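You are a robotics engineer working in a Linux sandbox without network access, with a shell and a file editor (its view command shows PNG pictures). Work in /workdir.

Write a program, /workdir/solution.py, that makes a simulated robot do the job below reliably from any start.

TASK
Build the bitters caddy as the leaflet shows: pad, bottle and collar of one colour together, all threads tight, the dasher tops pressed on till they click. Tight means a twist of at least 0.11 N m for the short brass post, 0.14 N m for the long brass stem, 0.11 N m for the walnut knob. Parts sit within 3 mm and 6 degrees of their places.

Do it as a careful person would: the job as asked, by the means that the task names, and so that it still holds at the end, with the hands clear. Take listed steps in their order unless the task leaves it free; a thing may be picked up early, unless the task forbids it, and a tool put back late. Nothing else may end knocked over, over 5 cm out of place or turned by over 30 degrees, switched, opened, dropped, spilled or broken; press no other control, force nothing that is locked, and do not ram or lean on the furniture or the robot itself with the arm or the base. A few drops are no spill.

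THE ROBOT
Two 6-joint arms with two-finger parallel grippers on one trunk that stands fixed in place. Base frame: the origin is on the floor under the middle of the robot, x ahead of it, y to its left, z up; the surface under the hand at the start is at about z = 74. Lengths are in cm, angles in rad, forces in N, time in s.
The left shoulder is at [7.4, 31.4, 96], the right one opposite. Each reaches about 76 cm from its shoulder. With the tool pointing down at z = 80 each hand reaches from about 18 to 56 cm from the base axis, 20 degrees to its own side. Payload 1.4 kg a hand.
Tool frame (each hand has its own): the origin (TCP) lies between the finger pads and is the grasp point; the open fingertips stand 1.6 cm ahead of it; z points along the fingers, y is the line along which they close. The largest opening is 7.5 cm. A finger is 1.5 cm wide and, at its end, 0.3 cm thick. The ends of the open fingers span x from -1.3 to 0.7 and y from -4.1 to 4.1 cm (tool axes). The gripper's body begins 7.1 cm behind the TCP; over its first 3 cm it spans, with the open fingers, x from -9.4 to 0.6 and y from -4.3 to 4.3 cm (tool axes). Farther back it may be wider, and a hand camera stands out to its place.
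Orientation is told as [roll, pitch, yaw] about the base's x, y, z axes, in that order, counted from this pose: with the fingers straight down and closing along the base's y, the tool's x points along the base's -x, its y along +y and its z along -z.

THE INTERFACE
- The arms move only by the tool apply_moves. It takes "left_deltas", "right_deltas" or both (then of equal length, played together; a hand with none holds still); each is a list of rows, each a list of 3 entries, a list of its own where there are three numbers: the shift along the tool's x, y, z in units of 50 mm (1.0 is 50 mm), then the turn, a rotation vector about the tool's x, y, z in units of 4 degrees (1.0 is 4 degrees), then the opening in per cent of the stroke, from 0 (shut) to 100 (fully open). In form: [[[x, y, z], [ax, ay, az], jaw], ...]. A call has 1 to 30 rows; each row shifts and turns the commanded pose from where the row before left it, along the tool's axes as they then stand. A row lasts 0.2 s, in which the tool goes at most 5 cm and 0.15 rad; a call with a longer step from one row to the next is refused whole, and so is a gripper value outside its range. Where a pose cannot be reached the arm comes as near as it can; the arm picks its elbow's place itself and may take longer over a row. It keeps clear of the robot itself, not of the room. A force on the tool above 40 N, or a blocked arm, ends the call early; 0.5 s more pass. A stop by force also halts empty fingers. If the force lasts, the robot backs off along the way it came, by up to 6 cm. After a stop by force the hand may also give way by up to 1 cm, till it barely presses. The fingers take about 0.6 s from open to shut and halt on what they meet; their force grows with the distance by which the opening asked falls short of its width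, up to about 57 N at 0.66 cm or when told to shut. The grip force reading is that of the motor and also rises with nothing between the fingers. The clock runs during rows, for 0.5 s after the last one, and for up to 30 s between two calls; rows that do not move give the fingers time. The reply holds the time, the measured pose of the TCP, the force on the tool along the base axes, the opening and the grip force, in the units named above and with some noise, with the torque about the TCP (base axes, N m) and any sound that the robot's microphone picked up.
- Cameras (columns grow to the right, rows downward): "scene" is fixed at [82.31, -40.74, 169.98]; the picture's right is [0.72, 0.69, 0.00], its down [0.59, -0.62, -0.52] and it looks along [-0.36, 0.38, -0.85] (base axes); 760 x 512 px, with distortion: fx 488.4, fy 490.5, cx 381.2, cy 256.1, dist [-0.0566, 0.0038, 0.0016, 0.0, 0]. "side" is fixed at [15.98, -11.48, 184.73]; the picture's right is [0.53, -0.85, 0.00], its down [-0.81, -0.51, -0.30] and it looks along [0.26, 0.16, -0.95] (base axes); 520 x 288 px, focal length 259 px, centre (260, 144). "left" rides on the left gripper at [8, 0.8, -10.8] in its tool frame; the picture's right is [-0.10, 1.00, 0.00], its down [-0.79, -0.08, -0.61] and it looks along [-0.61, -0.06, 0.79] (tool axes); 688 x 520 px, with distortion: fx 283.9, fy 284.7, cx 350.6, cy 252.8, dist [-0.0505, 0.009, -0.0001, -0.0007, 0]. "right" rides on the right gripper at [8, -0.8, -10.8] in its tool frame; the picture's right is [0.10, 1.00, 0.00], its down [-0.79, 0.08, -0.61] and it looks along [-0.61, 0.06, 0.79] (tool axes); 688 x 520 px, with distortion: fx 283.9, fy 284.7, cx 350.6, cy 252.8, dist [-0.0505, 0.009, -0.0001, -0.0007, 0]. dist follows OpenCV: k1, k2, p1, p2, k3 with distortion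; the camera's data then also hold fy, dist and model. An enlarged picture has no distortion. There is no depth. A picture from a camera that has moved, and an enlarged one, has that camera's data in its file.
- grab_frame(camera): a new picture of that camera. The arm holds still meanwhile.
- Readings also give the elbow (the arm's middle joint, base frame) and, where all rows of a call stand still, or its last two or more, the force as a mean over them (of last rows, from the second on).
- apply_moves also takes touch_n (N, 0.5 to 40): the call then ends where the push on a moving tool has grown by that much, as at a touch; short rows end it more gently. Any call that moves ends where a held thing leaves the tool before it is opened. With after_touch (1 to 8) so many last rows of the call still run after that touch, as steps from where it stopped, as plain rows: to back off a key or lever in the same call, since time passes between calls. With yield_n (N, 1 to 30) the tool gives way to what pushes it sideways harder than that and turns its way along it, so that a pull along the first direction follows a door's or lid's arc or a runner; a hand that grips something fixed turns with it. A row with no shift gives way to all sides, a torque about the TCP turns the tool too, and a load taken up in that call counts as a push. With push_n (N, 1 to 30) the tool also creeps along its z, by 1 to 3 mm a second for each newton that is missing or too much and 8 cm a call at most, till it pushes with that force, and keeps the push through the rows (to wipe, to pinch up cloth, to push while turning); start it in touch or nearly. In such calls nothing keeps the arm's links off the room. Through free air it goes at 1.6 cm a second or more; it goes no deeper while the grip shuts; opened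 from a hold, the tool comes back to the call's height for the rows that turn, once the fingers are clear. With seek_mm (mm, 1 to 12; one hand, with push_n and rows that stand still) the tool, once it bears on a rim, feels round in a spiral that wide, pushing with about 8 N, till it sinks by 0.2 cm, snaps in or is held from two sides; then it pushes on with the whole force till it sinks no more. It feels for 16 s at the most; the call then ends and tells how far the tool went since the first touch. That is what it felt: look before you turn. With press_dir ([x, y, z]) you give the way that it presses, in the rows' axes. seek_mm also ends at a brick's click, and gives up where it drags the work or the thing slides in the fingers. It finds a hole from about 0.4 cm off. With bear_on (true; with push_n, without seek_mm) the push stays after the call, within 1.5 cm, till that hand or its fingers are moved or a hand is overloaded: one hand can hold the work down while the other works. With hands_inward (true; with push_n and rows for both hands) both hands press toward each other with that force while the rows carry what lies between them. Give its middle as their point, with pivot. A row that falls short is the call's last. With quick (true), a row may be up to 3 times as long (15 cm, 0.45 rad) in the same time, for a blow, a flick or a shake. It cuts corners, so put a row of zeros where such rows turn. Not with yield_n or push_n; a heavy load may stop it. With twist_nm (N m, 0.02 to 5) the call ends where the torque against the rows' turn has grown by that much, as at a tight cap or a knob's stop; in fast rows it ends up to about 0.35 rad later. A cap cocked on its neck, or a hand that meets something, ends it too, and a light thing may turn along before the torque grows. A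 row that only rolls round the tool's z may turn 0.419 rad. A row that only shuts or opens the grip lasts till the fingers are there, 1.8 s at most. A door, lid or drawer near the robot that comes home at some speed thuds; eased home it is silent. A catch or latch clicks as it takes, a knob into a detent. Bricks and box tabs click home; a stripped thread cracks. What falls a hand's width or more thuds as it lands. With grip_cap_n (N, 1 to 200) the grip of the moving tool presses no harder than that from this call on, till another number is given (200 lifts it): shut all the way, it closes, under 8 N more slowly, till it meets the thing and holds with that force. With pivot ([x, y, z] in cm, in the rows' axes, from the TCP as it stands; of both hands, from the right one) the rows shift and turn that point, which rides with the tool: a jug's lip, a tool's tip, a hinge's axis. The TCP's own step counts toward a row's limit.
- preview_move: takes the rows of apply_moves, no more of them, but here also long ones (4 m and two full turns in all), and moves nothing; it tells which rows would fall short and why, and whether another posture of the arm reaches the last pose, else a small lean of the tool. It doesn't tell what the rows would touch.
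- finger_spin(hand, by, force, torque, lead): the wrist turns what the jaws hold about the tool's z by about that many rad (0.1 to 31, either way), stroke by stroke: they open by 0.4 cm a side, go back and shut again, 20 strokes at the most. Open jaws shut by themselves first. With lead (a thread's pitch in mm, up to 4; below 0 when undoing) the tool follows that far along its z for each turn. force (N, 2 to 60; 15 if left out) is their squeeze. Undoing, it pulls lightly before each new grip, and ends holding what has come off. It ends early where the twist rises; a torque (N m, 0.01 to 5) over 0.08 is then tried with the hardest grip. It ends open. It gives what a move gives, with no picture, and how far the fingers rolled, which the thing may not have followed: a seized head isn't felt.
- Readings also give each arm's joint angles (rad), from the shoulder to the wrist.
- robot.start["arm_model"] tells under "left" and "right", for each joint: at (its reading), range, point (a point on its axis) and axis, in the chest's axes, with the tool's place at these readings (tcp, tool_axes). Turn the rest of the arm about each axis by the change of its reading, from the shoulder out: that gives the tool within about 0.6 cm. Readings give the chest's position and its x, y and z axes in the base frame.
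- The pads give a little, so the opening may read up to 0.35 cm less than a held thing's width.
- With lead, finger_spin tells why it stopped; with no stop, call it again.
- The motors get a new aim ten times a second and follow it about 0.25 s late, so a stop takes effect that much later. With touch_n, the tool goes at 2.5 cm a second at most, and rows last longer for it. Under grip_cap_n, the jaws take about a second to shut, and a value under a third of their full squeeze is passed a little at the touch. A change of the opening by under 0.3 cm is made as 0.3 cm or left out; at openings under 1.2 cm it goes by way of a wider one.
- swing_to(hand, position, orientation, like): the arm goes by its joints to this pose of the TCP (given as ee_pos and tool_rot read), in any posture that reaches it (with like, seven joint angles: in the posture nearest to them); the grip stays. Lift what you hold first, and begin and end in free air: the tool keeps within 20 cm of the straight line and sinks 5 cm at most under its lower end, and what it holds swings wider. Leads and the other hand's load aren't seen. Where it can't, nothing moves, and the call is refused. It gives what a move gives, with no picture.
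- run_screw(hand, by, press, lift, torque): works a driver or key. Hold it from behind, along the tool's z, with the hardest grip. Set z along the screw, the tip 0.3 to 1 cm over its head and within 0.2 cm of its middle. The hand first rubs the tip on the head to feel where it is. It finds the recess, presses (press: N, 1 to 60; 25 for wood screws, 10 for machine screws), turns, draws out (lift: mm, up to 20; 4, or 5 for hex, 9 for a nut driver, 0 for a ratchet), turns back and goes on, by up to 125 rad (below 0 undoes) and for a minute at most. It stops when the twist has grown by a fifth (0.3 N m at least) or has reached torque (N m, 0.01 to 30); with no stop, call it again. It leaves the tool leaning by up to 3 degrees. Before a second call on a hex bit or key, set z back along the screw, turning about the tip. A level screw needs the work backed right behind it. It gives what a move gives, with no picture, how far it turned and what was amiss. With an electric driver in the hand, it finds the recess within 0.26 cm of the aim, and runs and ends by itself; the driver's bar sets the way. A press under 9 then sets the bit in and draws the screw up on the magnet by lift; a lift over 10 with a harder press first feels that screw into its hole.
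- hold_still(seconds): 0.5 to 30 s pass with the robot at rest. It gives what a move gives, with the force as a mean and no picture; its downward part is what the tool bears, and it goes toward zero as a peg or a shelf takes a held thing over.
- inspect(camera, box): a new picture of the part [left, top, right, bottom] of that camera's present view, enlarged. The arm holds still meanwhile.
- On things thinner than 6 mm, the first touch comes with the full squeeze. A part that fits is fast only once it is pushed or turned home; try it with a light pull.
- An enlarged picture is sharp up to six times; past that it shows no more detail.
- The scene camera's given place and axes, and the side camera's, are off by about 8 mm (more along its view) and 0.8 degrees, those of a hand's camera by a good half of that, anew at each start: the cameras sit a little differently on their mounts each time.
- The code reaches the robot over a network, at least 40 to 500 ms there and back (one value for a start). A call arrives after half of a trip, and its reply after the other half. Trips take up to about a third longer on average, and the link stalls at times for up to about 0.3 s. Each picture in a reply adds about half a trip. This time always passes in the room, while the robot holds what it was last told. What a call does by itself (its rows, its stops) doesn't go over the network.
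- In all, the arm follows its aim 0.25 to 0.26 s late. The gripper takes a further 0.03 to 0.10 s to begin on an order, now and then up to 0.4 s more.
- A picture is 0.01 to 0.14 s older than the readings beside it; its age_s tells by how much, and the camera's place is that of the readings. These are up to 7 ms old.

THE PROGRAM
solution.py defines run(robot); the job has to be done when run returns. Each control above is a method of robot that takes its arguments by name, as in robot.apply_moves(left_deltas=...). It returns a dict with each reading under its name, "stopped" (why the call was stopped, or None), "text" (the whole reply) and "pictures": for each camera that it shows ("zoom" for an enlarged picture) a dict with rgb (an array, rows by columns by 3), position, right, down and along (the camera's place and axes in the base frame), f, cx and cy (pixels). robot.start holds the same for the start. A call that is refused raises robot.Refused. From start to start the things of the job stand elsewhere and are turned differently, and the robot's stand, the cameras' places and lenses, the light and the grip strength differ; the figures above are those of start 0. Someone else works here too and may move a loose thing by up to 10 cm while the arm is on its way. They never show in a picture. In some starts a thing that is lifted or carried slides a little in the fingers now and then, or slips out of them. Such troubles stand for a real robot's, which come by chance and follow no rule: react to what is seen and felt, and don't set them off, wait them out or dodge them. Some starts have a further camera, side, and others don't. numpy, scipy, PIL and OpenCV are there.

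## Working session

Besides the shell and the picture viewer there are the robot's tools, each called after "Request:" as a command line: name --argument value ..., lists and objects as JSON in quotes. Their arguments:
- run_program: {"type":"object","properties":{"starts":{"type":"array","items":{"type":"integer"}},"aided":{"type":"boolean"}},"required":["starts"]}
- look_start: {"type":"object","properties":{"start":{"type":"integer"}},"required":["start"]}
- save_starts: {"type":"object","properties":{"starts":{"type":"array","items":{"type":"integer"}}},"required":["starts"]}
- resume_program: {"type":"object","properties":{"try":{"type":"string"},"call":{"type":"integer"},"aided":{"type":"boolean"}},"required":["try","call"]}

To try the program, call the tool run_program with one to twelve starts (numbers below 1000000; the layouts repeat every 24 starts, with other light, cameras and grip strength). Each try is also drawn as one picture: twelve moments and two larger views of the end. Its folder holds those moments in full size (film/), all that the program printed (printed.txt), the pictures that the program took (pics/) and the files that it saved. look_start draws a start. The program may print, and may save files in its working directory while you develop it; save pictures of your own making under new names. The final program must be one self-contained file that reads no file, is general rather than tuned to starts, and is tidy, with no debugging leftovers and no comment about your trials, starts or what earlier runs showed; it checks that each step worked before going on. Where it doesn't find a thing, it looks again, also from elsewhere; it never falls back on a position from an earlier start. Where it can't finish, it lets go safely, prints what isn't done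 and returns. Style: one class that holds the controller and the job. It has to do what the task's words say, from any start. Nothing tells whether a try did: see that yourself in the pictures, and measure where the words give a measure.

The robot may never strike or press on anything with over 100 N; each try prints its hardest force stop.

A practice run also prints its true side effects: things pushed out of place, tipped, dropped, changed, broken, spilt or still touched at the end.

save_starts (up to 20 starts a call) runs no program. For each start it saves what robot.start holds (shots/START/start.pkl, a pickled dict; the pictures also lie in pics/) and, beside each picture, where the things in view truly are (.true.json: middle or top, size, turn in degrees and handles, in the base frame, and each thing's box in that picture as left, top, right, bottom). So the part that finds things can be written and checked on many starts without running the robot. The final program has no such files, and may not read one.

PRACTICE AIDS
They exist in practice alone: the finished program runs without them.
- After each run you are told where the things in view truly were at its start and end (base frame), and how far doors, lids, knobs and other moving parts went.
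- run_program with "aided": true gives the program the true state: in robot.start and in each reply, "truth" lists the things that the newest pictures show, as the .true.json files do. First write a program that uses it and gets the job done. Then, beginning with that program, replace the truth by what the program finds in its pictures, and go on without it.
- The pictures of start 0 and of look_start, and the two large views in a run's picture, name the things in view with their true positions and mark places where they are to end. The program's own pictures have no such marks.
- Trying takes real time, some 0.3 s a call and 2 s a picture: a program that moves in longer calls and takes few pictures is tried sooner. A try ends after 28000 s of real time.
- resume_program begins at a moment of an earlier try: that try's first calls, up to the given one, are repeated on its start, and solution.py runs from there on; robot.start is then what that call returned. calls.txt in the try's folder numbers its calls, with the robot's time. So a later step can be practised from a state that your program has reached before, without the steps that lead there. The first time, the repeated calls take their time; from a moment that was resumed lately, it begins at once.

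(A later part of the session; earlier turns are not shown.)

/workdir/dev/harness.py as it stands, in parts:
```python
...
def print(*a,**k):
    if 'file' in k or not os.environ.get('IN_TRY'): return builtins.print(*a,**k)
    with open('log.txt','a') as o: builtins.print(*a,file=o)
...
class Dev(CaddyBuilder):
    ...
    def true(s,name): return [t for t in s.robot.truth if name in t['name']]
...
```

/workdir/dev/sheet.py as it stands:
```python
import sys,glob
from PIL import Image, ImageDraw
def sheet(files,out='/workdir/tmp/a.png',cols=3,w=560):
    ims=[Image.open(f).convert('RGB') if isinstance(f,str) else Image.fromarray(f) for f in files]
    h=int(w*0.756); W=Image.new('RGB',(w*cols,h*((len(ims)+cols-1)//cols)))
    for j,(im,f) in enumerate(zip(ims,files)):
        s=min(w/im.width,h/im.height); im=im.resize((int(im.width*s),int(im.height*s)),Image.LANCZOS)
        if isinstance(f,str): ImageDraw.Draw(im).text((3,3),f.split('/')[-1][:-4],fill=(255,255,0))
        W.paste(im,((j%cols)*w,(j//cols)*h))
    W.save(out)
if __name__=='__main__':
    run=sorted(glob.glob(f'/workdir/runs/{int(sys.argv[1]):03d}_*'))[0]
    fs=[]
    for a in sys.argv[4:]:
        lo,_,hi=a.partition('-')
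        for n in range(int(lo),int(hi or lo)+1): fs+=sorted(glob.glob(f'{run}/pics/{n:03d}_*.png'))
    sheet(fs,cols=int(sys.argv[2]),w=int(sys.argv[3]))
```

```bash
cd /workdir; cat dev/harness.py dev/sum.py dev/stats.py dev/lg.sh dev/show.py; ls runs
```

```text
import sys,pickle,os,time,traceback,glob
sys.path.insert(0,'/workdir/dev')
os.environ.setdefault('OMP_NUM_THREADS','1'); os.environ.setdefault('OPENBLAS_NUM_THREADS','1')
import caddy
from caddy import *
cv2.setNumThreads(1)
np.set_printoptions(precision=3, suppress=True, linewidth=200)
import builtins
def print(*a,**k):
    if 'file' in k or not os.environ.get('IN_TRY'): return builtins.print(*a,**k)
    with open('log.txt','a') as o: builtins.print(*a,file=o)
caddy.print=lambda *a: None if a[0].startswith("Setback") else (print(*a),builtins.print(*a))
class Tap:
    def __init__(s,robot,n=0): os.environ['IN_TRY']='1'; s._r=robot; s.n=n; s.start=robot.start; s.Refused=robot.Refused; s.truth=robot.start.get('truth'); s.log=[]
    def __getattr__(s,k):
        f=getattr(s._r,k)
        def g(**a):
            r=f(**a); s.n+=1
            if r.get('truth'): s.truth=r['truth']
            if r.get('stopped'): print(f'[{s.n}] STOPPED',r['stopped'][:200])
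            extra=[l for l in r['text'].split('\n') if not l.startswith(('left_','right_','chest','time','stops so far','left joints','right joints')) and l.strip()] if 'time' in r else []
            if extra and not r.get('stopped'): print(f'[{s.n}]',' | '.join(extra)[:300])
            if 'time' in r:
                h=a.get('hand') or ('left' if 'left_deltas' in a else 'right')
                with open('trace.txt','a') as o: print(s.n,k[:5],h[0],len(a.get(h+'_deltas',[])),'t',r['time'],r[h+'_ee_pos'],r[h+'_tool_rot'],'w',r[h+'_grip_width'],r[h+'_grasp_force'],'F',r.get(h+'_mean force',r[h+'_contact_force']),r[h+'_moment'],*extra,file=o)
            return r
        return g
def vec(T): return np.r_[T[:3,3],np.degrees(Rotation.from_matrix(T[:3,:3]).as_rotvec())]
def dif(A,B): d=difference(A,B); return np.r_[d[:3],np.degrees(d[3:])]
class Dev(CaddyBuilder):
    DRAW=True; KEEP=False
    def __init__(s,robot,state=None):
        if state:
            run,start,call=state; f=f"/workdir/runs/{run:03d}_start{start}/state_{call}.pkl"
            s.__dict__.update(pickle.load(open(f,'rb'))); s.robot=Tap(robot,call)
            for p in s.parts:
                p.shape=SHAPES[p.kind]
            s.base.done=True; s.__dict__.setdefault('chance',np.random.default_rng(0)); s.whim=0
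        else: super().__init__(Tap(robot))
        s._drawn={}
    def say(s,*a):
        with open('log.txt','a') as o: print(f'[{s.robot.n}]',*a,file=o)
    def mark(s,name=''):
        d={k:v for k,v in s.__dict__.items() if k not in('robot','_drawn')}; d['reply']=dict(s.reply,pictures=None)
        pickle.dump(d,open(f'state_{s.robot.n}.pkl','wb')); s.say('=====',name,f't={s.reply["time"]:.0f} cpu={time.process_time():.0f}')
    def look(s,*a,**k):
        sh=super().look(*a,**k); sh.n=s.robot.n
        pickle.dump(dict(pose=sh.pose,focus=sh.focus,centre=sh.centre,hand=sh.hand.pose,width=sh.arm.width,arm=sh.arm.name,joints=sh.arm.joints),open(f'shot_{sh.n}.pkl','wb')); return sh
    def fit(s,shot,shape,frame,doubt,covers=(),*a,**k):
        T,share=super().fit(shot,shape,frame,doubt,covers,*a,**k)
        s._share=share
        if not getattr(s,'_in',0): s.draw(shot,shape,T,share,covers)
        return T,share
    def locate(s,shot,shape,frame,span,doubt,covers=(),*a,**k):
        s._in=1; T,share=super().locate(shot,shape,frame,span,doubt,covers,*a,**k); s._in=0; s.draw(shot,shape,T,share,covers); return T,share
    def draw(s,shot,shape,T,share,covers):
        if s.DRAW and share>.15:
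            if shot.n not in s._drawn: s._drawn={shot.n:(255*(shot.rgb/255.)**.7).astype(np.uint8)}
            im=s._drawn[shot.n]; P,uv,n=s.outline(shot,shape,T,250,covers)
            if len(uv):
                for u in uv: cv2.circle(im,tuple(np.round(u*16).astype(int).tolist()),14,(255,0,255),-1,cv2.LINE_AA,4)
                cv2.putText(im,f'{share:.2f}',tuple(np.clip(uv.min(0),15,480).astype(int).tolist()),0,.5,(255,255,0),1)
            cv2.imwrite(f'fit_{shot.n:04d}.jpg',im[...,::-1])
    def true(s,name): return [t for t in s.robot.truth if name in t['name']]
def raw_file(d,n):
    ns=sorted(int(f.split('_')[-1][:-4]) for f in glob.glob(d+'/shot_*.pkl')); ps=sorted(glob.glob(d+'/pics/*_zoom.png'),key=lambda f:int(os.path.basename(f).split('_')[0]))
    return ps[ns.index(n)-len(ns)] if n in ns else None
def load_shot(run,n):
    d=glob.glob(f'/workdir/runs/{run:03d}_*')[0] if isinstance(run,int) else run
    m=pickle.load(open(f'{d}/shot_{n}.pkl','rb')); rgb=cv2.imread(raw_file(d,n))[...,::-1].copy()
    return Record(pose=m['pose'],focus=m['focus'],centre=m['centre'],rgb=rgb,image=cv2.GaussianBlur(rgb.astype(np.float32),(0,0),.8),fields={},n=n,width=m['width'],joints=m['joints'],armname=m['arm'],
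                  hand=Record(shape=hand_shape(round(m['width'],1)).without_camera,pose=m['hand']))
def _cal(s):
    s._cal=CaddyBuilder.calibrate(s); return s._cal
Dev.calibrate=_cal
def _settle(s,arm,*a):
    e=lambda:(moved(kinematics(arm.true,arm.goal)[0],[PAD])-moved(s.tool(arm),[PAD]))[0]*10
    e0=e(); n=s.robot.n; r=CaddyBuilder.settle(s,arm,*a)
    open('settle.txt','a').write(f'{s.robot.n} {arm.name} {a} {np.round(s.misses,2).tolist()}\n')
    if getattr(s,'VS',0): s.say('settle',e0.round(1),'->',e().round(1),s.robot.n-n,'bias',(arm.bias*1e3).round(0))
    return r
Dev.settle=_settle
NAMES={'post':'post','stem':'stem','knob':'knob','plate':'plate','bottle':'bottle','collar':'collar','top':'dasher'}
def true_parts(truth):
    out=[]
    for t in truth:
        w=t['name'].split(); k=NAMES.get(w[-1])
        if k:
            T=pose([*t['centre'][:2],t['foot_top_z'][0]],Z*np.radians(t['yaw']))
            out.append(Record(kind=k,colour=w[0] if w[0] in POCKETS else None,shape=SHAPES[k],pose=T,placed=False,t=t))
    return out
def report_cal(s):
    print=s.say; r=s._cal; print((r.x[:30].reshape(2,15)*np.r_[[57.3]*6,1,1,1,[57.3]*3,1,1,1]).round(2)); f=r.fun[30:].reshape(-1,6)*([.4]*3+[.172]*3); print('views',[len(a.views) for a in s.arms],'rms',f.std(0).round(2),'max',abs(f).max(0).round(2),'base',vec(s.base.pose))

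def _fmt(a):
    if isinstance(a,np.ndarray) and a.shape==(4,4): return vec(a).round(2)
    if isinstance(a,(float,np.floating)): return round(float(a),2)
    return a
Dev.tell=lambda s,*a: s.say(*map(_fmt,a))
def _sp(s,shot,part,*a,**k):
    T=part.pose; r=CaddyBuilder.sight(s,shot,part,*a,**k); s.say('    saw',part.name,r,round(s._sure,2),dif(T,part.pose).round(2)); return r
def _cmp(s,*a):
    r=CaddyBuilder.compare(s,*a); s._sure=r[0]; return r
def _sh(s,shot):
    T=shot.arm.grasp; r=CaddyBuilder.sight_held(s,shot); s.say('    held',round(s._s,2),dif(T,shot.arm.grasp).round(2),'grasp',vec(shot.arm.grasp).round(1)); return r
def _inst(s,part):
    s.say('install',part.name); CaddyBuilder.install(s,part); s.mark(part.name+' done')
def _rec(s,shots,part,*a):
    D=s.DRAW; s.DRAW=False; CaddyBuilder.recognise(s,shots,part,*a); s.DRAW=D; s.say('  recognise',part.name,None if part.pose is None else vec(part.pose).round(1))
def _surv(s): s.mark('prepared'); report_cal(s); CaddyBuilder.survey(s); s.mark('surveyed')
def _bh(s,arm,part,*a):
    h=CaddyBuilder.best_hold(s,arm,part,*a); T=part.pose@h; s.say('  hold',vec(T)[:3].round(1),'tilt',round(np.degrees(np.arccos(-T[2,2]))),'q',s.reach(arm,T)[0].round(2)); return h
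def _regain(s): s.mark('before regain'); CaddyBuilder.regain(s)
Dev.sight=_sp; Dev.sight_held=_sh; Dev.compare=_cmp; Dev.install=_inst; Dev.recognise=_rec; Dev.survey=_surv; Dev.best_hold=_bh; Dev.regain=_regain
def _sc(s,*a):
    T=s.base.pose; r=CaddyBuilder.sight_caddy(s,*a); s.say('    caddy',r,round(s._sure,2),dif(T,s.base.pose).round(2)); return r
Dev.sight_caddy=_sc
import copy
def _probe(s,arm,seat,label):
    part=arm.held; keep=(arm.grasp,[(p,p.pose) for p in s.parts])
    def off():
        A=part.host.pose@seat; B=s.tool(arm)@arm.grasp; b=s.bearing(arm,A[:3,3]); d=spin(Z,-b)[:3,:3]@(B[:3,3]-A[:3,3]); return (d*10).round(1)
    T=s.tool(arm); b=s.bearing(arm,T[:3,3]); hd=np.arctan2(-T[1,0],-T[0,0])-b
    o=off()
    if s.PROBE:
        shown=np.vstack([moved(s.tool(arm)@arm.grasp,part.shape.cloud),moved(part.host.pose@seat,[-2*Z])]); shot=s.look(arm,shown,3)
        CaddyBuilder.sight_held(s,shot); o1=off(); CaddyBuilder.sight_caddy(s,shot); o2=off()
        s.say('PROBE',label,part.kind,arm.name,'heading',round(np.degrees((hd+np.pi)%(2*np.pi)-np.pi)),'fk',o,'held',o1,'caddy',o2,round(s._s,2),round(s._sure,2))
    else: s.say('PROBE',label,part.kind,arm.name,'heading',round(np.degrees((hd+np.pi)%(2*np.pi)-np.pi)),'fk',o)
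    arm.grasp=keep[0]
    for p,T in keep[1]: p.pose=T
Dev.probe=_probe; Dev.PROBE=False
def resumed(robot,*cands):
    def miss(c):
        r=pickle.load(open(f"/workdir/runs/{c[0]:03d}_start{c[1]}/state_{c[2]}.pkl",'rb'))['reply']
        return abs(r['time']-robot.start['time'])*.05+sum(norm(np.subtract(r[k],robot.start[k])) for k in('left_ee_pos','right_ee_pos'))
    c=min(cands,key=miss); d=Dev(robot,c); d.say('resumed',c,miss(c)); return d
def go_on(d,count=99):
    try:
        for part in [p for p in d.parts if not p.done][:count]: d.persist(d.install,part)
    except Exception: d.say(traceback.format_exc()); builtins.print(traceback.format_exc()[-300:])
import sys,glob,re
for f in sorted(sum([glob.glob(f'/workdir/runs/{int(r):03d}_*/log.txt') for r in sys.argv[1:]],[])):
    out=[];n=0
    for l in open(f):
        if 'SETBACK' in l: out.append(l.split(']')[0][1:]+':'+l.split('SETBACK')[1].strip()[:75])
        elif l.startswith(('Giving','Not done','The ','Traceback')) or 'Error' in l: out.append(l.strip()[:90])
        elif '=====' in l and ' done' in l: n+=1; last=l
        elif 'heard' in l and 'snap' not in l and 'click' not in l: out.append(l.strip()[:90])
    print(f.split('/')[-2],f'({int(f.split("/")[-2][9:])%24})',n,'done |',' | '.join(out))
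import sys,glob,re,numpy as np,collections
np.set_printoptions(precision=2,suppress=True,linewidth=200)
C=collections.defaultdict(list);P=collections.defaultdict(list);W=collections.defaultdict(list);S=collections.defaultdict(list);H=collections.defaultdict(list)
num=lambda t:[float(x) for x in t.split('[')[1].split(']')[0].split()]
for f in sorted(sum([glob.glob(f'/workdir/runs/{int(r):03d}_*/log.txt') for r in sys.argv[1:]],[])):
    kind=None;w=None
    for l in open(f):
        t=l.split(']',1)[-1]
        if t.startswith(' install'): kind=l.split()[-1]
        if ' confirm [' in t: C[kind].append(num(t)[:5])
        if ' caddy ' in t and ('True' in t or 'False' in t): S[kind].append(float(t.split()[2]))
        if t.strip().startswith('held'): H[kind].append([float(t.split()[1]),*num(t)])
        if 'PROBE' in t:
            k=t.split()[1]
            if k.startswith('wiggle'): w=k[6:]
            else: P[kind,k].append(num(t))
            if k=='down': W[kind].append(w)
for k,v in C.items(): v=np.array(v); print('confirm',k,len(v),'mean',v.mean(0),'sd',v.std(0),'max',abs(v).max(0),'zmax',v[:,2].max())
for k,v in P.items(): v=np.array(v); print(k,len(v),'med',np.median(v,0),'sd',v.std(0),'min',v.min(0),'max',v.max(0))
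for k,v in W.items(): print('wiggles',k,dict(collections.Counter(v)))
for k,v in S.items(): print('caddy share',k,np.percentile(v,[0,2,10,50]))
for k,v in H.items(): v=np.array(v); print('held',k,np.percentile(v[:,0],[0,5,50]),'max',abs(v[:,1:]).max(0))
#!/bin/bash
# lg.sh RUN START FROM TO [file]
f=/workdir/runs/$(printf %03d $1)_start$2/${5:-log}.txt
if [ -z "$5" ]; then awk -v a=$3 -v b=$4 '{n=substr($1,2,length($1)-2)+0} n>=a && n<=b' $f | cut -c1-180; else awk -v a=$3 -v b=$4 '$1>=a && $1<=b' $f | cut -c1-230; fi
import sys,glob,os
from sheet import sheet
from harness import raw_file
run=sorted(glob.glob(f'/workdir/runs/{int(sys.argv[1].split(":")[0]):03d}_start'+(sys.argv[1].split(':')[1] if ':' in sys.argv[1] else '*')))[0]
fs=[]
for a in sys.argv[4:]:
    raw=a.endswith('r'); lo,_,hi=a.rstrip('r').partition('-')
    for n in range(int(lo),int(hi or lo)+1):
        f=f'{run}/fit_{n:04d}.jpg'
        fs+=[f] if os.path.exists(f) and not raw else [x for x in [raw_file(run,n)] if x]
names=[os.path.basename(f) for f in fs]; print(names)
sheet(fs,cols=int(sys.argv[2]),w=int(sys.argv[3]))
003_start1
004_start10
005_start10
006_start10
007_start9
008_start0
008_start11
008_start7
008_start9
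009_start9
010_start10
011_start0
012_start0
013_start10
013_start13
014_start10
014_start13
015_start10
015_start13
016_start10
016_start13
017_start10
018_start10
019_start10
020_start10
021_start10
022_start10
023_start24
023_start25
023_start27
023_start30
023_start31
023_start32
023_start33
023_start36
023_start41
023_start42
023_start44
023_start47
024_start49
024_start50
024_start58
024_start60
024_start65
024_start68
025_start73
025_start74
025_start82
025_start84
025_start89
025_start92
026_start84
027_start82
028_start73
028_start82
028_start84
028_start92
029_start73
030_start100
030_start102
030_start103
030_start113
030_start114
030_start96
030_start97
030_start99
```

```bash
cd /workdir; python3 dev/sum.py 30; grep -n "SETBACK" runs/030_start99/log.txt | head; grep -n "SETBACK" runs/030_start100/log.txt | head -20; grep -n "SETBACK" runs/030_start114/log.txt; grep -n "SETBACK" runs/030_start96/log.txt
```

```text
030_start100 (4) 13 done | 275:the green bottle doesn't go on | 802:the dasher isn't in its place | 822:the dasher top doesn't click | 843:the dasher top doesn't click | 877:the dasher top doesn't click | 905:the dasher top doesn't click | 933:the dasher top doesn't click | 957:the dasher top doesn't click | Giving up: too many setbacks | Not done: dasher, dasher, knob
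030_start102 (6) 16 done | The caddy is built.
030_start103 (7) 16 done | The caddy is built.
030_start113 (17) 16 done | 637:the orange collar isn't where it was | The caddy is built.
030_start114 (18) 16 done | 726:the dasher doesn't go on | The caddy is built.
030_start96 (0) 16 done | 494:the blue collar isn't where it was | 970:stopped in row 4 (right hand): the held thing left the tool; the commanded  | 992:stopped in row 4 (right hand): the held thing left the tool; the commanded  | The caddy is built.
030_start97 (1) 16 done | The caddy is built.
030_start99 (3) 16 done | 470:the caddy has moved | 626:the fingers missed the red collar | 643:the fingers missed the red collar | 660:the fingers missed the red collar | 685:the fingers missed the red collar | The caddy is built.
184:[470] SETBACK the caddy has moved
259:[626] SETBACK the fingers missed the red collar
266:[643] SETBACK the fingers missed the red collar
273:[660] SETBACK the fingers missed the red collar
286:[685] SETBACK the fingers missed the red collar
104:[275] SETBACK the green bottle doesn't go on
364:[802] SETBACK the dasher isn't in its place
374:[822] SETBACK the dasher top doesn't click
382:[843] SETBACK the dasher top doesn't click
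397:[877] SETBACK the dasher top doesn't click
409:[905] SETBACK the dasher top doesn't click
421:[933] SETBACK the dasher top doesn't click
431:[957] SETBACK the dasher top doesn't click
326:[726] SETBACK the dasher doesn't go on
198:[494] SETBACK the blue collar isn't where it was
433:[970] SETBACK stopped in row 4 (right hand): the held thing left the tool; the commanded pose is now the measured one
443:[992] SETBACK stopped in row 4 (right hand): the held thing left the tool; the commanded pose is now the measured one
```

```bash
cd /workdir; dev/lg.sh 30 99 605 715; echo ------; dev/lg.sh 30 100 245 310; echo -----; dev/lg.sh 30 114 695 760
```

```text
[606] PROBE near collar left heading -2 fk [ 0.4 -0.5 30.4]
[608] PROBE wiggle0 collar left heading -2 fk [-3.  -0.2 18.7]
[610] PROBE down collar left heading -2 fk [-0.2  0.  -0.4]
[614]     caddy True 0.57 [ 0.02 -0.    0.05  0.   -0.07 -0.01]
[614]     saw green collar True 0.91 [ 0.   -0.01 -0.07  0.77  0.06 -0.03]
[614]   confirm [  0.11   0.    -0.1   -0.95   0.81 150.01]
[614] ===== green collar done t=1540 cpu=74
[614] install red collar
[615]   hold [56.4 26.2 75.7] tilt 15 q [ 0.06  1.08  1.09  0.75  1.49 -0.23]
[619]     saw red collar True 1.15 [-0.22 -0.31  0.6   0.13  0.21  1.16]
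[619]   hold [56.2 25.9 76.3] tilt 15 q [ 0.07  1.06  1.09  0.77  1.5  -0.2 ]
[622]     saw red collar True 0.99 [-0.01 -0.05 -0.04  0.11  0.21  1.69]
[626] SETBACK the fingers missed the red collar
[626] ===== before regain t=1570 cpu=74
[628] install red collar
[629]   hold [56.2 25.8 76.3] tilt 15 q [ 0.07  1.07  1.08  0.77  1.51 -0.17]
[633]     saw red collar True 1.07 [-0.1   0.18  0.02 -0.04 -0.11  1.73]
[633]   hold [56.  26.  76.3] tilt 15 q [ 0.07  1.06  1.1   0.76  1.51 -0.15]
[638]     saw red collar True 0.91 [0.   0.02 0.04 0.05 0.09 2.4 ]
[643] SETBACK the fingers missed the red collar
[643] ===== before regain t=1610 cpu=75
[645] install red collar
[646]   hold [56.  26.  76.3] tilt 15 q [ 0.07  1.06  1.09  0.77  1.53 -0.11]
[650]     saw red collar True 1.07 [ 0.05  0.33 -0.08 -0.11 -0.07  2.09]
[650]   hold [56.1 26.3 76.2] tilt 15 q [ 0.06  1.06  1.1   0.76  1.53 -0.08]
[656]     saw red collar True 0.89 [-0.06 -0.    0.09  0.32  0.12  1.13]
[660] SETBACK the fingers missed the red collar
[660] ===== before regain t=1650 cpu=75
[662] install red collar
[663]   hold [56.  26.3 76.3] tilt 15 q [ 0.07  1.06  1.09  0.77  1.54 -0.06]
[667]     saw red collar True 1.07 [ 0.07  0.15 -0.03  0.1  -0.1   1.6 ]
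[667]   hold [56.1 26.5 76.3] tilt 15 q [ 0.06  1.06  1.09  0.78  1.48 -0.29]
[670]     saw red collar True 1.05 [ 0.01 -0.06 -0.05 -0.02 -0.07  0.93]
[670]   hold [56.1 26.3 76.2] tilt 15 q [0.07 1.06 1.09 0.78 1.62 0.24]
[673]     saw red collar True 1.04 [-0.03  0.16  0.08 -0.2   0.12  3.24]
[673]   hold [56.1 26.6 76.3] tilt 15 q [ 0.06  1.06  1.09  0.78  1.49 -0.22]
[676]     saw red collar True 1.06 [ 0.02 -0.12 -0.06  0.08 -0.14  0.66]
[676]   hold [56.1 26.5 76.3] tilt 15 q [ 0.06  1.06  1.09  0.77  1.5  -0.21]
[680]     saw red collar True 0.94 [-0.03  0.04  0.05  0.03  0.15  2.02]
[685] SETBACK the fingers missed the red collar
[685] ===== before regain t=1705 cpu=77
[687] install red collar
[688]   hold [56.  26.5 76.3] tilt 20 q [0.07 0.97 1.28 0.58 1.59 0.08]
[692]     saw red collar True 1.08 [-0.23  0.39  0.01  0.03 -0.25  2.08]
[692]   hold [55.9 26.8 76.3] tilt 15 q [0.06 1.05 1.11 0.78 1.65 0.37]
[695]     saw red collar True 1.0 [-0.02 -0.15 -0.04 -0.18  0.14  1.44]
[695]   hold [55.9 26.9 76.3] tilt 15 q [ 0.05  1.06  1.08  0.82  1.39 -0.63]
[698]     saw red collar True 1.13 [ 0.01 -0.02 -0.03  0.68 -0.17 -2.71]
[698]   hold [55.9 26.8 76.3] tilt 15 q [ 0.06  1.05  1.11  0.77  1.45 -0.42]
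[701]     saw red collar True 1.11 [ 0.03 -0.02 -0.02  0.02 -0.07  1.69]
[701]   hold [55.9 26.8 76.2] tilt 15 q [ 0.06  1.06  1.08  0.82  1.4  -0.65]
[704]     saw red collar True 1.13 [-0.01  0.1   0.03  0.15  0.   -2.04]
[711]     saw red collar True 0.99 [-0.04 -0.08  0.01  0.17 -0.02 -0.3 ]
------
[248]     saw green bottle True 0.83 [ 0.04 -0.43 -0.01 -0.29 -0.11 -3.07]
[248]     saw orange bottle True 0.89 [-0.08  0.21 -0.07  0.07  0.37 -0.75]
[248]   hold [60.5 37.2 84.7] tilt 31 q [-0.14  0.89  1.13  0.6   1.47 -0.23]
[252]     saw green bottle True 0.88 [ 0.   -0.07  0.26  0.02  0.01  1.77]
[263]     held 1.04 [ 0.03 -0.01 -0.09  0.12 -0.   -0.07] grasp [   4.8   -0.     9.2   -0.1 -149.4   -0.1]
[263]     caddy True 0.71 [ 0.04 -0.07  0.   -0.25 -0.14  0.8 ]
[266]     held 1.0 [ 0.3  -0.02 -0.15  0.14  2.29 -0.08] grasp [   5.1   -0.     9.1   -0.2 -147.1   -0.3]
[266]     caddy True 0.64 [ 0.02  0.06  0.03  0.05 -0.1   0.01]
[269] PROBE near bottle left heading 0 fk [ 0.4 -0.4 11.4]
[271] PROBE wiggle0 bottle left heading -1 fk [ 1.  -0.6  6.4]
[272] PROBE wiggle0.8 bottle left heading -1 fk [1.3 0.7 6.5]
[273] PROBE wiggle1.6 bottle left heading -1 fk [1.6 2.4 6.6]
[274] PROBE wiggle2.4 bottle left heading -1 fk [4.2 3.2 6.7]
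[275] PROBE wiggle3.2 bottle left heading -1 fk [5.8 4.3 6.8]
[275] PROBE down bottle left heading -1 fk [5.8 4.3 6.8]
[275] SETBACK the green bottle doesn't go on
[275] ===== before regain t=736 cpu=49
[276] install green bottle
[280]     held 1.09 [-0.25  0.03  0.13 -0.18 -1.82  0.11] grasp [   4.9    0.     9.2   -0.1 -148.9   -0. ]
[280]     caddy True 0.69 [-0.07 -0.11 -0.02 -0.06  0.1  -0.08]
[283]     held 1.01 [ 0.09 -0.   -0.04  0.04  0.68 -0.02] grasp [   5.     0.     9.2   -0.1 -148.2   -0.1]
[283]     caddy True 0.64 [ 0.05  0.09  0.01 -0.01  0.02  0.2 ]
[286] PROBE near bottle left heading 0 fk [-0.5  0.  11.6]
[288] PROBE wiggle0 bottle left heading -1 fk [-1.8  0.4  0.2]
[290] PROBE down bottle left heading 0 fk [-1.5  0.  -0.2]
[294]     caddy True 0.73 [ 0.01  0.01  0.02  0.12  0.05 -0.51]
[294]     saw green bottle True 1.17 [ 0.01  0.06 -0.03  0.35  0.32  0.02]
[294]   confirm [-0.16  0.09 -0.03  0.02  0.75  0.  ]
[294] ===== green bottle done t=779 cpu=50
[294] install red bottle
[295]   hold [60.5 55.6 84.8] tilt 41 q [-0.44  0.97  1.05  0.43  1.5  -0.16]
[299]     saw red bottle True 1.03 [ 0.04  0.01  0.11 -0.07  0.03 -2.26]
[299]   hold [60.5 55.6 84.9] tilt 41 q [-0.45  0.97  1.03  0.44  1.47 -0.2 ]
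[306]     saw red bottle True 0.94 [-0.08 -0.01  0.05  0.03 -0.12  0.29]
-----
[698]     caddy True 0.5 [ 0.06 -0.06  0.1   0.01 -0.09  0.12]
[698]     saw dasher True 0.95 [ 0.04 -0.04 -0.1  -0.01  0.35 -0.01]
[698]   confirm [ -0.02  -0.03  -0.12   0.5    0.01 -74.43]
[698] ===== dasher done t=1826 cpu=73
[698] install dasher
[699]   hold [ 34.3 -20.1  76.1] tilt 0 q [ 0.38  0.57  2.04  0.43  1.58 -0.21]
[703]     saw dasher True 0.72 [-0.05  0.22 -0.33 -0.4  -0.28  1.71]
[703]   hold [ 34.2 -19.9  75.7] tilt 0 q [ 0.39  0.58  2.04  0.42  1.58 -0.23]
[706]     saw dasher True 1.01 [-0.17 -0.18  0.42 -0.15  0.27 -2.27]
[715]     held 1.11 [-0.05 -0.02  0.06  0.1   0.21 -0.  ] grasp [   0.    -0.     2.1   46.5 -173.8   -0.5]
[715]     caddy True 0.47 [-0.03  0.01 -0.05  0.02  0.31  0.07]
[715]     saw green bottle True 1.21 [-0.02 -0.08 -0.    0.04  0.01 -0.  ]
[718]     held 1.09 [-0.   -0.    0.    0.06 -0.02  0.  ] grasp [   0.    -0.     2.1   46.5 -173.8   -0.6]
[718]     caddy True 0.55 [ 0.03 -0.04  0.01  0.   -0.08 -0.24]
[718]     saw green bottle True 1.2 [-0.01 -0.01  0.   -0.    0.05  0.  ]
[720] PROBE near dasher right heading 3 fk [ 0.1  0.1 14.8]
[722] PROBE wiggle0 dasher right heading 3 fk [-0.9 -0.1 11. ]
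[723] PROBE wiggle0.8 dasher right heading 3 fk [-1.  -0.8 11. ]
[724] PROBE wiggle1.6 dasher right heading 3 fk [ 0.8 -3.  11.1]
[725] PROBE wiggle2.4 dasher right heading 4 fk [-1.1 -2.8 11.2]
[726] PROBE wiggle3.2 dasher right heading 4 fk [ 1.9 -7.8 11.5]
[726] PROBE down dasher right heading 4 fk [ 1.9 -7.8 11.5]
[726] SETBACK the dasher doesn't go on
[726] ===== before regain t=1901 cpu=76
[727] install dasher
[731]     held 1.13 [-0.    0.    0.   -0.02 -0.08  0.  ] grasp [   0.    -0.     2.1   46.5 -173.9   -0.6]
[731]     caddy True 0.49 [-0.04  0.07 -0.    0.11 -0.03  0.25]
[731]     saw green bottle True 1.25 [-0.01 -0.    0.    0.    0.01  0.  ]
[734]     held 1.13 [ 0.01  0.   -0.01 -0.03 -0.01  0.01] grasp [   0.    -0.     2.1   46.6 -173.9   -0.5]
[734]     caddy True 0.52 [-0.03 -0.04  0.02 -0.12  0.06 -0.09]
[734]     saw green bottle True 1.29 [-0.01 -0.02  0.   -0.01  0.01  0.  ]
[736] PROBE near dasher right heading 3 fk [ 0.  -0.2 15.5]
[738] PROBE wiggle0 dasher right heading 3 fk [-0.1  0.3  5.2]
[740] PROBE down dasher right heading 3 fk [0.9 0.1 0.1]
[743] heard: snap
[743]   press 27  snap [-1.0, -0.7, 18.9]
[748]     caddy True 0.5 [-0.08  0.07  0.19  0.1  -0.14 -0.54]
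[748]     saw dasher True 0.98 [ 0.08 -0.09 -0.22 -0.08  0.36  0.13]
[748]   confirm [  -0.03    0.05   -0.32    0.4     0.58 -104.84]
[751]     caddy True 0.5 [ 0.19  0.18 -0.1  -0.03  0.01  0.31]
[751]     saw dasher True 1.06 [ 0.04  0.06 -0.01  0.26  0.01  0.15]
[751]   confirm [  -0.01   -0.02   -0.34    0.46    0.28 -104.69]
[753]     caddy True 0.45 [ 0.08 -0.12 -0.03  0.03  0.28 -0.37]
[753]     saw dasher True 1.09 [-0.11 -0.04  0.06  0.07 -0.62  0.21]
[753]   confirm [   0.03    0.09   -0.28   -0.24    0.1  -104.48]
[753] ===== dasher done t=1960 cpu=80
[753] install dasher
[756]   hold [44.4 35.4 76.1] tilt 0 q [-0.18  0.88  1.47  0.8   1.57  0.37]
[759]     saw dasher True 0.82 [-0.   -0.25  0.07  0.42  0.79  0.84]
[759]   hold [44.5 35.1 76.1] tilt 1 q [-0.17  0.88  1.45  0.82  1.58  0.39]
```

```bash
cd /workdir/dev; python3 show.py 30:99 3 520 619 622 638 656 680 711; cp ../tmp/a.png ../tmp/a1.png; python3 show.py 30:100 3 520 263 266 280 283; cp ../tmp/a.png ../tmp/a2.png; python3 show.py 30:114 3 520 715 718 731 734 748 751; cp ../tmp/a.png ../tmp/a3.png; cd ..; dev/lg.sh 30 99 622 627 trace;  dev/lg.sh 30 99 711 718 trace
```

```text
['fit_0619.jpg', 'fit_0622.jpg', 'fit_0638.jpg', 'fit_0656.jpg', 'fit_0680.jpg', 'fit_0711.jpg']
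['fit_0263.jpg', 'fit_0266.jpg', 'fit_0280.jpg', 'fit_0283.jpg']
['fit_0715.jpg', 'fit_0718.jpg', 'fit_0731.jpg', 'fit_0734.jpg', 'fit_0748.jpg', 'fit_0751.jpg']
623 apply l 3 t 1558.9 [55.77, 25.84, 78.71] [-0.028, -0.227, -0.253] w 4.93 0.2 F [-0.5, 0.4, 1.6] [-0.02, 0.09, -0.04]
624 apply l 6 t 1560.8 [55.92, 25.81, 76.24] [-0.028, -0.234, -0.253] w 4.93 0.0 F [1.3, 0.2, 1.5] [-0.03, 0.08, -0.03]
625 apply l 14 t 1564.4 [55.82, 26.01, 76.15] [-0.026, -0.23, -0.25] w 4.93 0.3 F [5.6, -1.1, 0.1] [0.08, 0.06, 0.09]
626 apply l 2 t 1570.3 [55.76, 25.86, 76.15] [-0.028, -0.228, -0.23] w 3.78 23.9 F [4.07, -0.67, 0.42] [0.11, -0.04, 0.16]
627 apply l 2 t 1571.6 [55.78, 25.95, 76.14] [-0.026, -0.229, -0.242] w 4.97 0.1 F [2.28, -0.97, -0.01] [0.03, 0.03, 0.04]
712 apply l 3 t 1762.4 [55.54, 26.9, 78.78] [-0.023, -0.246, -0.757] w 4.97 0.0 F [0.2, 0.2, 2.2] [0.01, 0.03, 0.04]
713 apply l 6 t 1764.4 [55.5, 26.9, 76.74] [-0.024, -0.244, -0.759] w 4.97 0.0 F [0.2, 0.2, 4.3] [-0.04, 0.08, 0.0]
714 apply l 14 t 1767.9 [55.57, 27.08, 76.75] [-0.025, -0.248, -0.752] w 4.97 0.4 F [-2.0, 0.0, 1.9] [0.0, 0.02, 0.0]
715 apply l 14 t 1771.5 [55.63, 26.94, 76.72] [-0.026, -0.244, -0.757] w 4.97 0.2 F [-1.0, 0.3, 3.1] [-0.04, 0.02, -0.02]
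716 apply l 14 t 1775.0 [55.63, 26.96, 76.71] [-0.023, -0.246, -0.756] w 4.97 0.4 F [-3.3, 0.1, 4.5] [-0.03, 0.03, -0.05]
717 apply l 14 t 1778.5 [55.64, 26.91, 76.69] [-0.026, -0.25, -0.756] w 4.97 0.3 F [-6.4, 0.7, 5.5] [-0.06, 0.02, -0.05]
718 apply l 14 t 1782.1 [55.65, 26.91, 76.69] [-0.024, -0.246, -0.754] w 4.97 0.4 F [2.4, 0.4, 5.8] [-0.08, 0.18, -0.03]
```

View /workdir/tmp/a1.png

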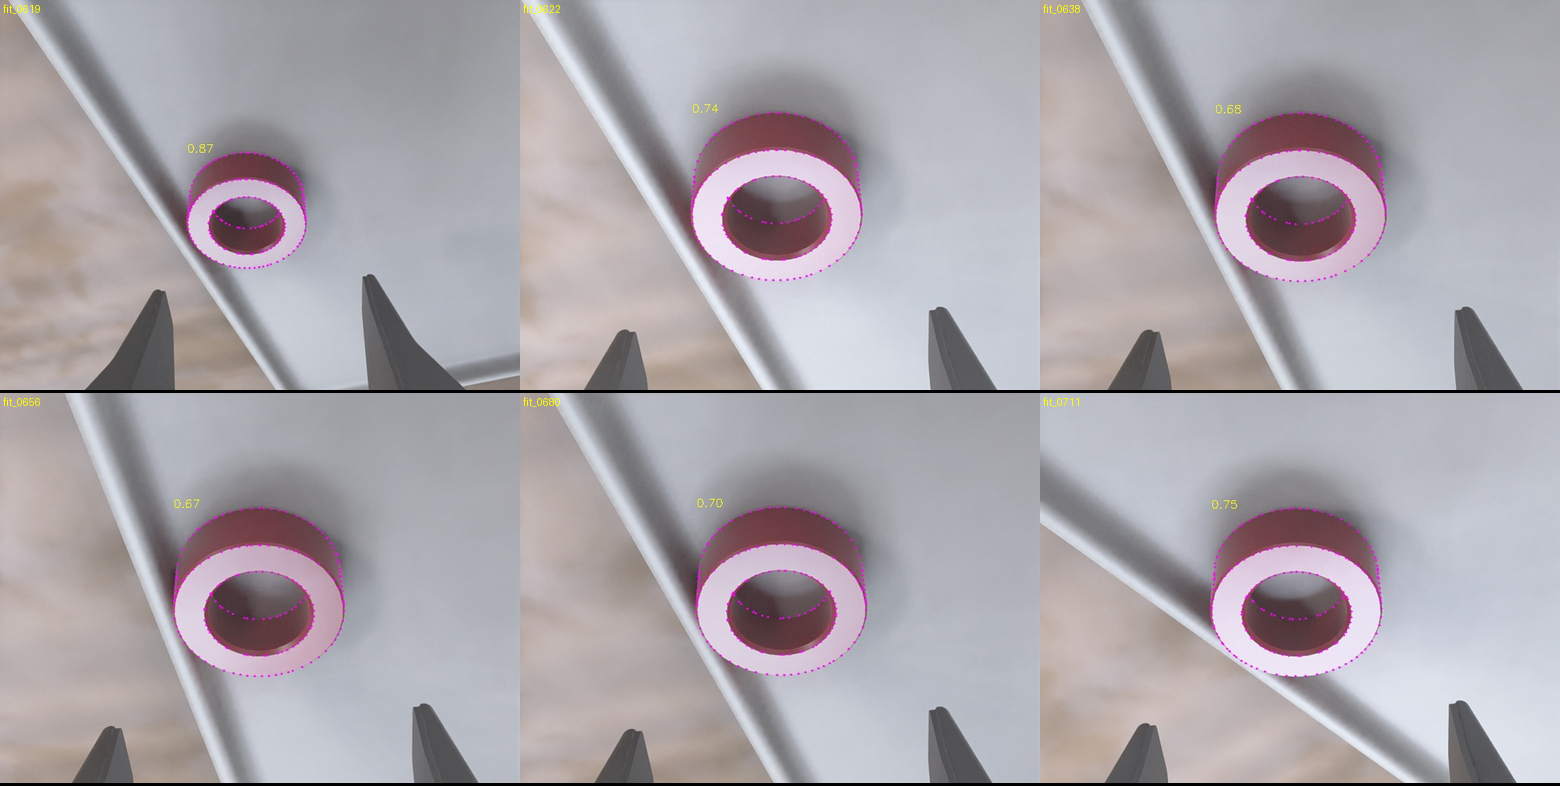

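```bash
cd /workdir; ls shots | tr '\n' ' '; ls shots/3 shots/3/pics; python3 - <<'E'
import json,glob
for f in glob.glob('/workdir/shots/3/**/*scene.true.json',recursive=True):
    d=json.load(open(f)); 
    d=d if isinstance(d,list) else d.get('things',d)
    for t in d: print(t)
E
ls runs/030_start99; cat runs/030_start99/printed.txt | head -30
```

```text
0 1 10 11 12 13 14 15 16 17 18 19 2 20 21 22 23 3 4 5 6 7 8 9 shots/3:
pics
start.pkl

shots/3/pics:
000_left.json
000_left.png
000_left.true.json
000_right.json
000_right.png
000_right.true.json
000_scene.json
000_scene.png
000_scene.true.json
000_side.json
000_side.png
000_side.true.json
{'name': 'marble caddy base', 'centre': [52.1, 3.4, 75.4], 'size': [15.0, 15.0, 2.8], 'yaw': 119.0, 'tilt': 0, 'foot_top_z': [74.0, 76.8], 'box': [361, 238, 429, 296]}
{'name': 'walnut gallery plate', 'centre': [58.6, -30.4, 75.4], 'size': [14.0, 14.0, 1.8], 'yaw': -90.0, 'tilt': 0, 'foot_top_z': [74.5, 76.3], 'box': [282, 354, 385, 451]}
{'name': 'orange bitters bottle', 'centre': [61.3, 33.3, 79.9], 'size': [4.0, 4.0, 10.8], 'yaw': -90.0, 'tilt': 0, 'foot_top_z': [74.5, 85.3], 'box': [480, 172, 496, 211]}
{'name': 'orange neck collar', 'centre': [52.8, 39.5, 75.0], 'size': [3.3, 3.3, 1.1], 'yaw': -90.0, 'tilt': 0, 'foot_top_z': [74.5, 75.6], 'box': [459, 175, 471, 185]}
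{'name': 'red bitters bottle', 'centre': [61.3, 45.7, 79.9], 'size': [4.0, 4.0, 10.8], 'yaw': -90.0, 'tilt': 0, 'foot_top_z': [74.5, 85.3], 'box': [499, 146, 514, 184]}
{'name': 'red neck collar', 'centre': [55.8, 25.8, 75.0], 'size': [3.3, 3.3, 1.1], 'yaw': -118.0, 'tilt': 0, 'foot_top_z': [74.5, 75.6], 'box': [446, 208, 459, 220]}
{'name': 'green bitters bottle', 'centre': [61.3, 27.1, 79.9], 'size': [4.0, 4.0, 10.8], 'yaw': -90.0, 'tilt': 0, 'foot_top_z': [74.5, 85.3], 'box': [467, 186, 486, 226]}
{'name': 'green neck collar', 'centre': [52.8, 45.7, 75.0], 'size': [3.3, 3.3, 1.1], 'yaw': -90.0, 'tilt': 0, 'foot_top_z': [74.5, 75.6], 'box': [468, 162, 481, 173]}
{'name': 'blue bitters bottle', 'centre': [61.3, 39.5, 79.9], 'size': [4.0, 4.0, 10.8], 'yaw': -90.0, 'tilt': 0, 'foot_top_z': [74.5, 85.3], 'box': [490, 159, 506, 197]}
{'name': 'blue neck collar', 'centre': [50.7, 32.3, 75.0], 'size': [3.3, 3.3, 1.1], 'yaw': -166.0, 'tilt': 0, 'foot_top_z': [74.5, 75.6], 'box': [440, 186, 452, 197]}
{'name': 'short brass post', 'centre': [52.8, -42.3, 75.4], 'size': [1.9, 1.9, 6.2], 'yaw': 56.0, 'tilt': 90, 'foot_top_z': [74.5, 76.4], 'box': [252, 426, 287, 447]}
{'name': 'long brass stem', 'centre': [62.6, -42.4, 78.4], 'size': [1.9, 1.9, 7.8], 'yaw': -90.0, 'tilt': 0, 'foot_top_z': [74.5, 82.3], 'box': [304, 448, 319, 472]}
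{'name': 'walnut knob', 'centre': [46.6, -42.9, 75.8], 'size': [3.2, 3.2, 2.6], 'yaw': -90.0, 'tilt': 0, 'foot_top_z': [74.5, 77.1], 'box': [232, 409, 252, 430]}
{'name': 'steel dasher top', 'centre': [46.3, 44.8, 76.0], 'size': [2.5, 2.5, 3.0], 'yaw': -50.0, 'tilt': 0, 'foot_top_z': [74.5, 77.5], 'box': [447, 153, 457, 165]}
{'name': 'steel dasher top', 'centre': [45.3, 30.2, 76.0], 'size': [2.5, 2.5, 3.0], 'yaw': -90.0, 'tilt': 0, 'foot_top_z': [74.5, 77.5], 'box': [420, 182, 429, 194]}
{'name': 'steel dasher top', 'centre': [45.8, -24.2, 76.0], 'size': [2.5, 2.5, 3.0], 'yaw': -116.0, 'tilt': 0, 'foot_top_z': [74.5, 77.5], 'box': [294, 335, 308, 350]}
calls.txt
film
film.png
fit_0004.jpg
fit_0007.jpg
fit_0009.jpg
fit_0011.jpg
fit_0014.jpg
fit_0016.jpg
fit_0019.jpg
fit_0030.jpg
fit_0032.jpg
fit_0034.jpg
fit_0036.jpg
fit_0039.jpg
fit_0041.jpg
fit_0043.jpg
fit_0045.jpg
fit_0049.jpg
fit_0052.jpg
fit_0054.jpg
fit_0056.jpg
fit_0059.jpg
fit_0063.jpg
fit_0065.jpg
fit_0094.jpg
fit_0098.jpg
fit_0105.jpg
fit_0119.jpg
fit_0123.jpg
fit_0129.jpg
fit_0143.jpg
fit_0146.jpg
fit_0155.jpg
fit_0158.jpg
fit_0177.jpg
fit_0248.jpg
fit_0254.jpg
fit_0257.jpg
fit_0270.jpg
fit_0273.jpg
fit_0285.jpg
fit_0291.jpg
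fit_0296.jpg
fit_0306.jpg
fit_0309.jpg
fit_0324.jpg
fit_0329.jpg
fit_0333.jpg
fit_0343.jpg
fit_0346.jpg
fit_0356.jpg
fit_0362.jpg
fit_0366.jpg
fit_0377.jpg
fit_0380.jpg
fit_0390.jpg
fit_0396.jpg
fit_0400.jpg
fit_0410.jpg
fit_0416.jpg
fit_0429.jpg
fit_0434.jpg
fit_0438.jpg
fit_0448.jpg
fit_0451.jpg
fit_0468.jpg
fit_0470.jpg
fit_0474.jpg
fit_0545.jpg
fit_0548.jpg
fit_0553.jpg
fit_0556.jpg
fit_0566.jpg
fit_0569.jpg
fit_0582.jpg
fit_0587.jpg
fit_0590.jpg
fit_0599.jpg
fit_0602.jpg
fit_0614.jpg
fit_0619.jpg
fit_0622.jpg
fit_0633.jpg
fit_0638.jpg
fit_0650.jpg
fit_0656.jpg
fit_0667.jpg
fit_0670.jpg
fit_0673.jpg
fit_0676.jpg
fit_0680.jpg
fit_0692.jpg
fit_0695.jpg
fit_0698.jpg
fit_0701.jpg
fit_0704.jpg
fit_0711.jpg
fit_0729.jpg
fit_0732.jpg
fit_0742.jpg
fit_0747.jpg
fit_0752.jpg
fit_0761.jpg
fit_0764.jpg
fit_0776.jpg
fit_0782.jpg
fit_0785.jpg
fit_0801.jpg
fit_0804.jpg
fit_0821.jpg
fit_0826.jpg
fit_0829.jpg
fit_0838.jpg
fit_0841.jpg
fit_0857.jpg
fit_0863.jpg
fit_0866.jpg
fit_0875.jpg
fit_0878.jpg
fit_0894.jpg
fit_0899.jpg
fit_0902.jpg
fit_0912.jpg
fit_0915.jpg
fit_0931.jpg
fit_0937.jpg
fit_0942.jpg
fit_0952.jpg
fit_0956.jpg
fit_0975.jpg
fit_1105.jpg
log.txt
pics
printed.txt
settle.txt
shot_105.pkl
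shot_11.pkl
shot_1105.pkl
shot_119.pkl
shot_123.pkl
shot_129.pkl
shot_14.pkl
shot_143.pkl
shot_146.pkl
shot_155.pkl
shot_158.pkl
shot_16.pkl
shot_177.pkl
shot_19.pkl
shot_248.pkl
shot_254.pkl
shot_257.pkl
shot_270.pkl
shot_273.pkl
shot_285.pkl
shot_291.pkl
shot_296.pkl
shot_30.pkl
shot_306.pkl
shot_309.pkl
shot_32.pkl
shot_324.pkl
shot_329.pkl
shot_333.pkl
shot_34.pkl
shot_343.pkl
shot_346.pkl
shot_356.pkl
shot_36.pkl
shot_362.pkl
shot_366.pkl
shot_377.pkl
shot_380.pkl
shot_39.pkl
shot_390.pkl
shot_396.pkl
shot_4.pkl
shot_400.pkl
shot_41.pkl
shot_410.pkl
shot_416.pkl
shot_429.pkl
shot_43.pkl
shot_434.pkl
shot_438.pkl
shot_448.pkl
shot_45.pkl
shot_451.pkl
shot_468.pkl
shot_470.pkl
shot_474.pkl
shot_49.pkl
shot_52.pkl
shot_54.pkl
shot_545.pkl
shot_548.pkl
shot_553.pkl
shot_556.pkl
shot_56.pkl
shot_566.pkl
shot_569.pkl
shot_582.pkl
shot_587.pkl
shot_59.pkl
shot_590.pkl
shot_599.pkl
shot_602.pkl
shot_61.pkl
shot_614.pkl
shot_619.pkl
shot_622.pkl
shot_63.pkl
shot_633.pkl
shot_638.pkl
shot_65.pkl
shot_650.pkl
shot_656.pkl
shot_667.pkl
shot_67.pkl
shot_670.pkl
shot_673.pkl
shot_676.pkl
shot_680.pkl
shot_69.pkl
shot_692.pkl
shot_695.pkl
shot_698.pkl
shot_7.pkl
shot_701.pkl
shot_704.pkl
shot_71.pkl
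shot_711.pkl
shot_729.pkl
shot_73.pkl
shot_732.pkl
shot_742.pkl
shot_747.pkl
shot_75.pkl
shot_752.pkl
shot_761.pkl
shot_764.pkl
shot_77.pkl
shot_776.pkl
shot_782.pkl
shot_785.pkl
shot_80.pkl
shot_801.pkl
shot_804.pkl
shot_82.pkl
shot_821.pkl
shot_826.pkl
shot_829.pkl
shot_838.pkl
shot_84.pkl
shot_841.pkl
shot_857.pkl
shot_86.pkl
shot_863.pkl
shot_866.pkl
shot_875.pkl
shot_878.pkl
shot_88.pkl
shot_894.pkl
shot_899.pkl
shot_9.pkl
shot_90.pkl
shot_902.pkl
shot_912.pkl
shot_915.pkl
shot_931.pkl
shot_937.pkl
shot_94.pkl
shot_942.pkl
shot_952.pkl
shot_956.pkl
shot_975.pkl
shot_98.pkl
solution.py
state_1105.pkl
state_248.pkl
state_285.pkl
state_324.pkl
state_356.pkl
state_390.pkl
state_429.pkl
state_470.pkl
state_548.pkl
state_582.pkl
state_614.pkl
state_626.pkl
state_643.pkl
state_65.pkl
state_660.pkl
state_685.pkl
state_742.pkl
state_776.pkl
state_821.pkl
state_857.pkl
state_894.pkl
state_90.pkl
state_931.pkl
trace.txt
The caddy is built.
```

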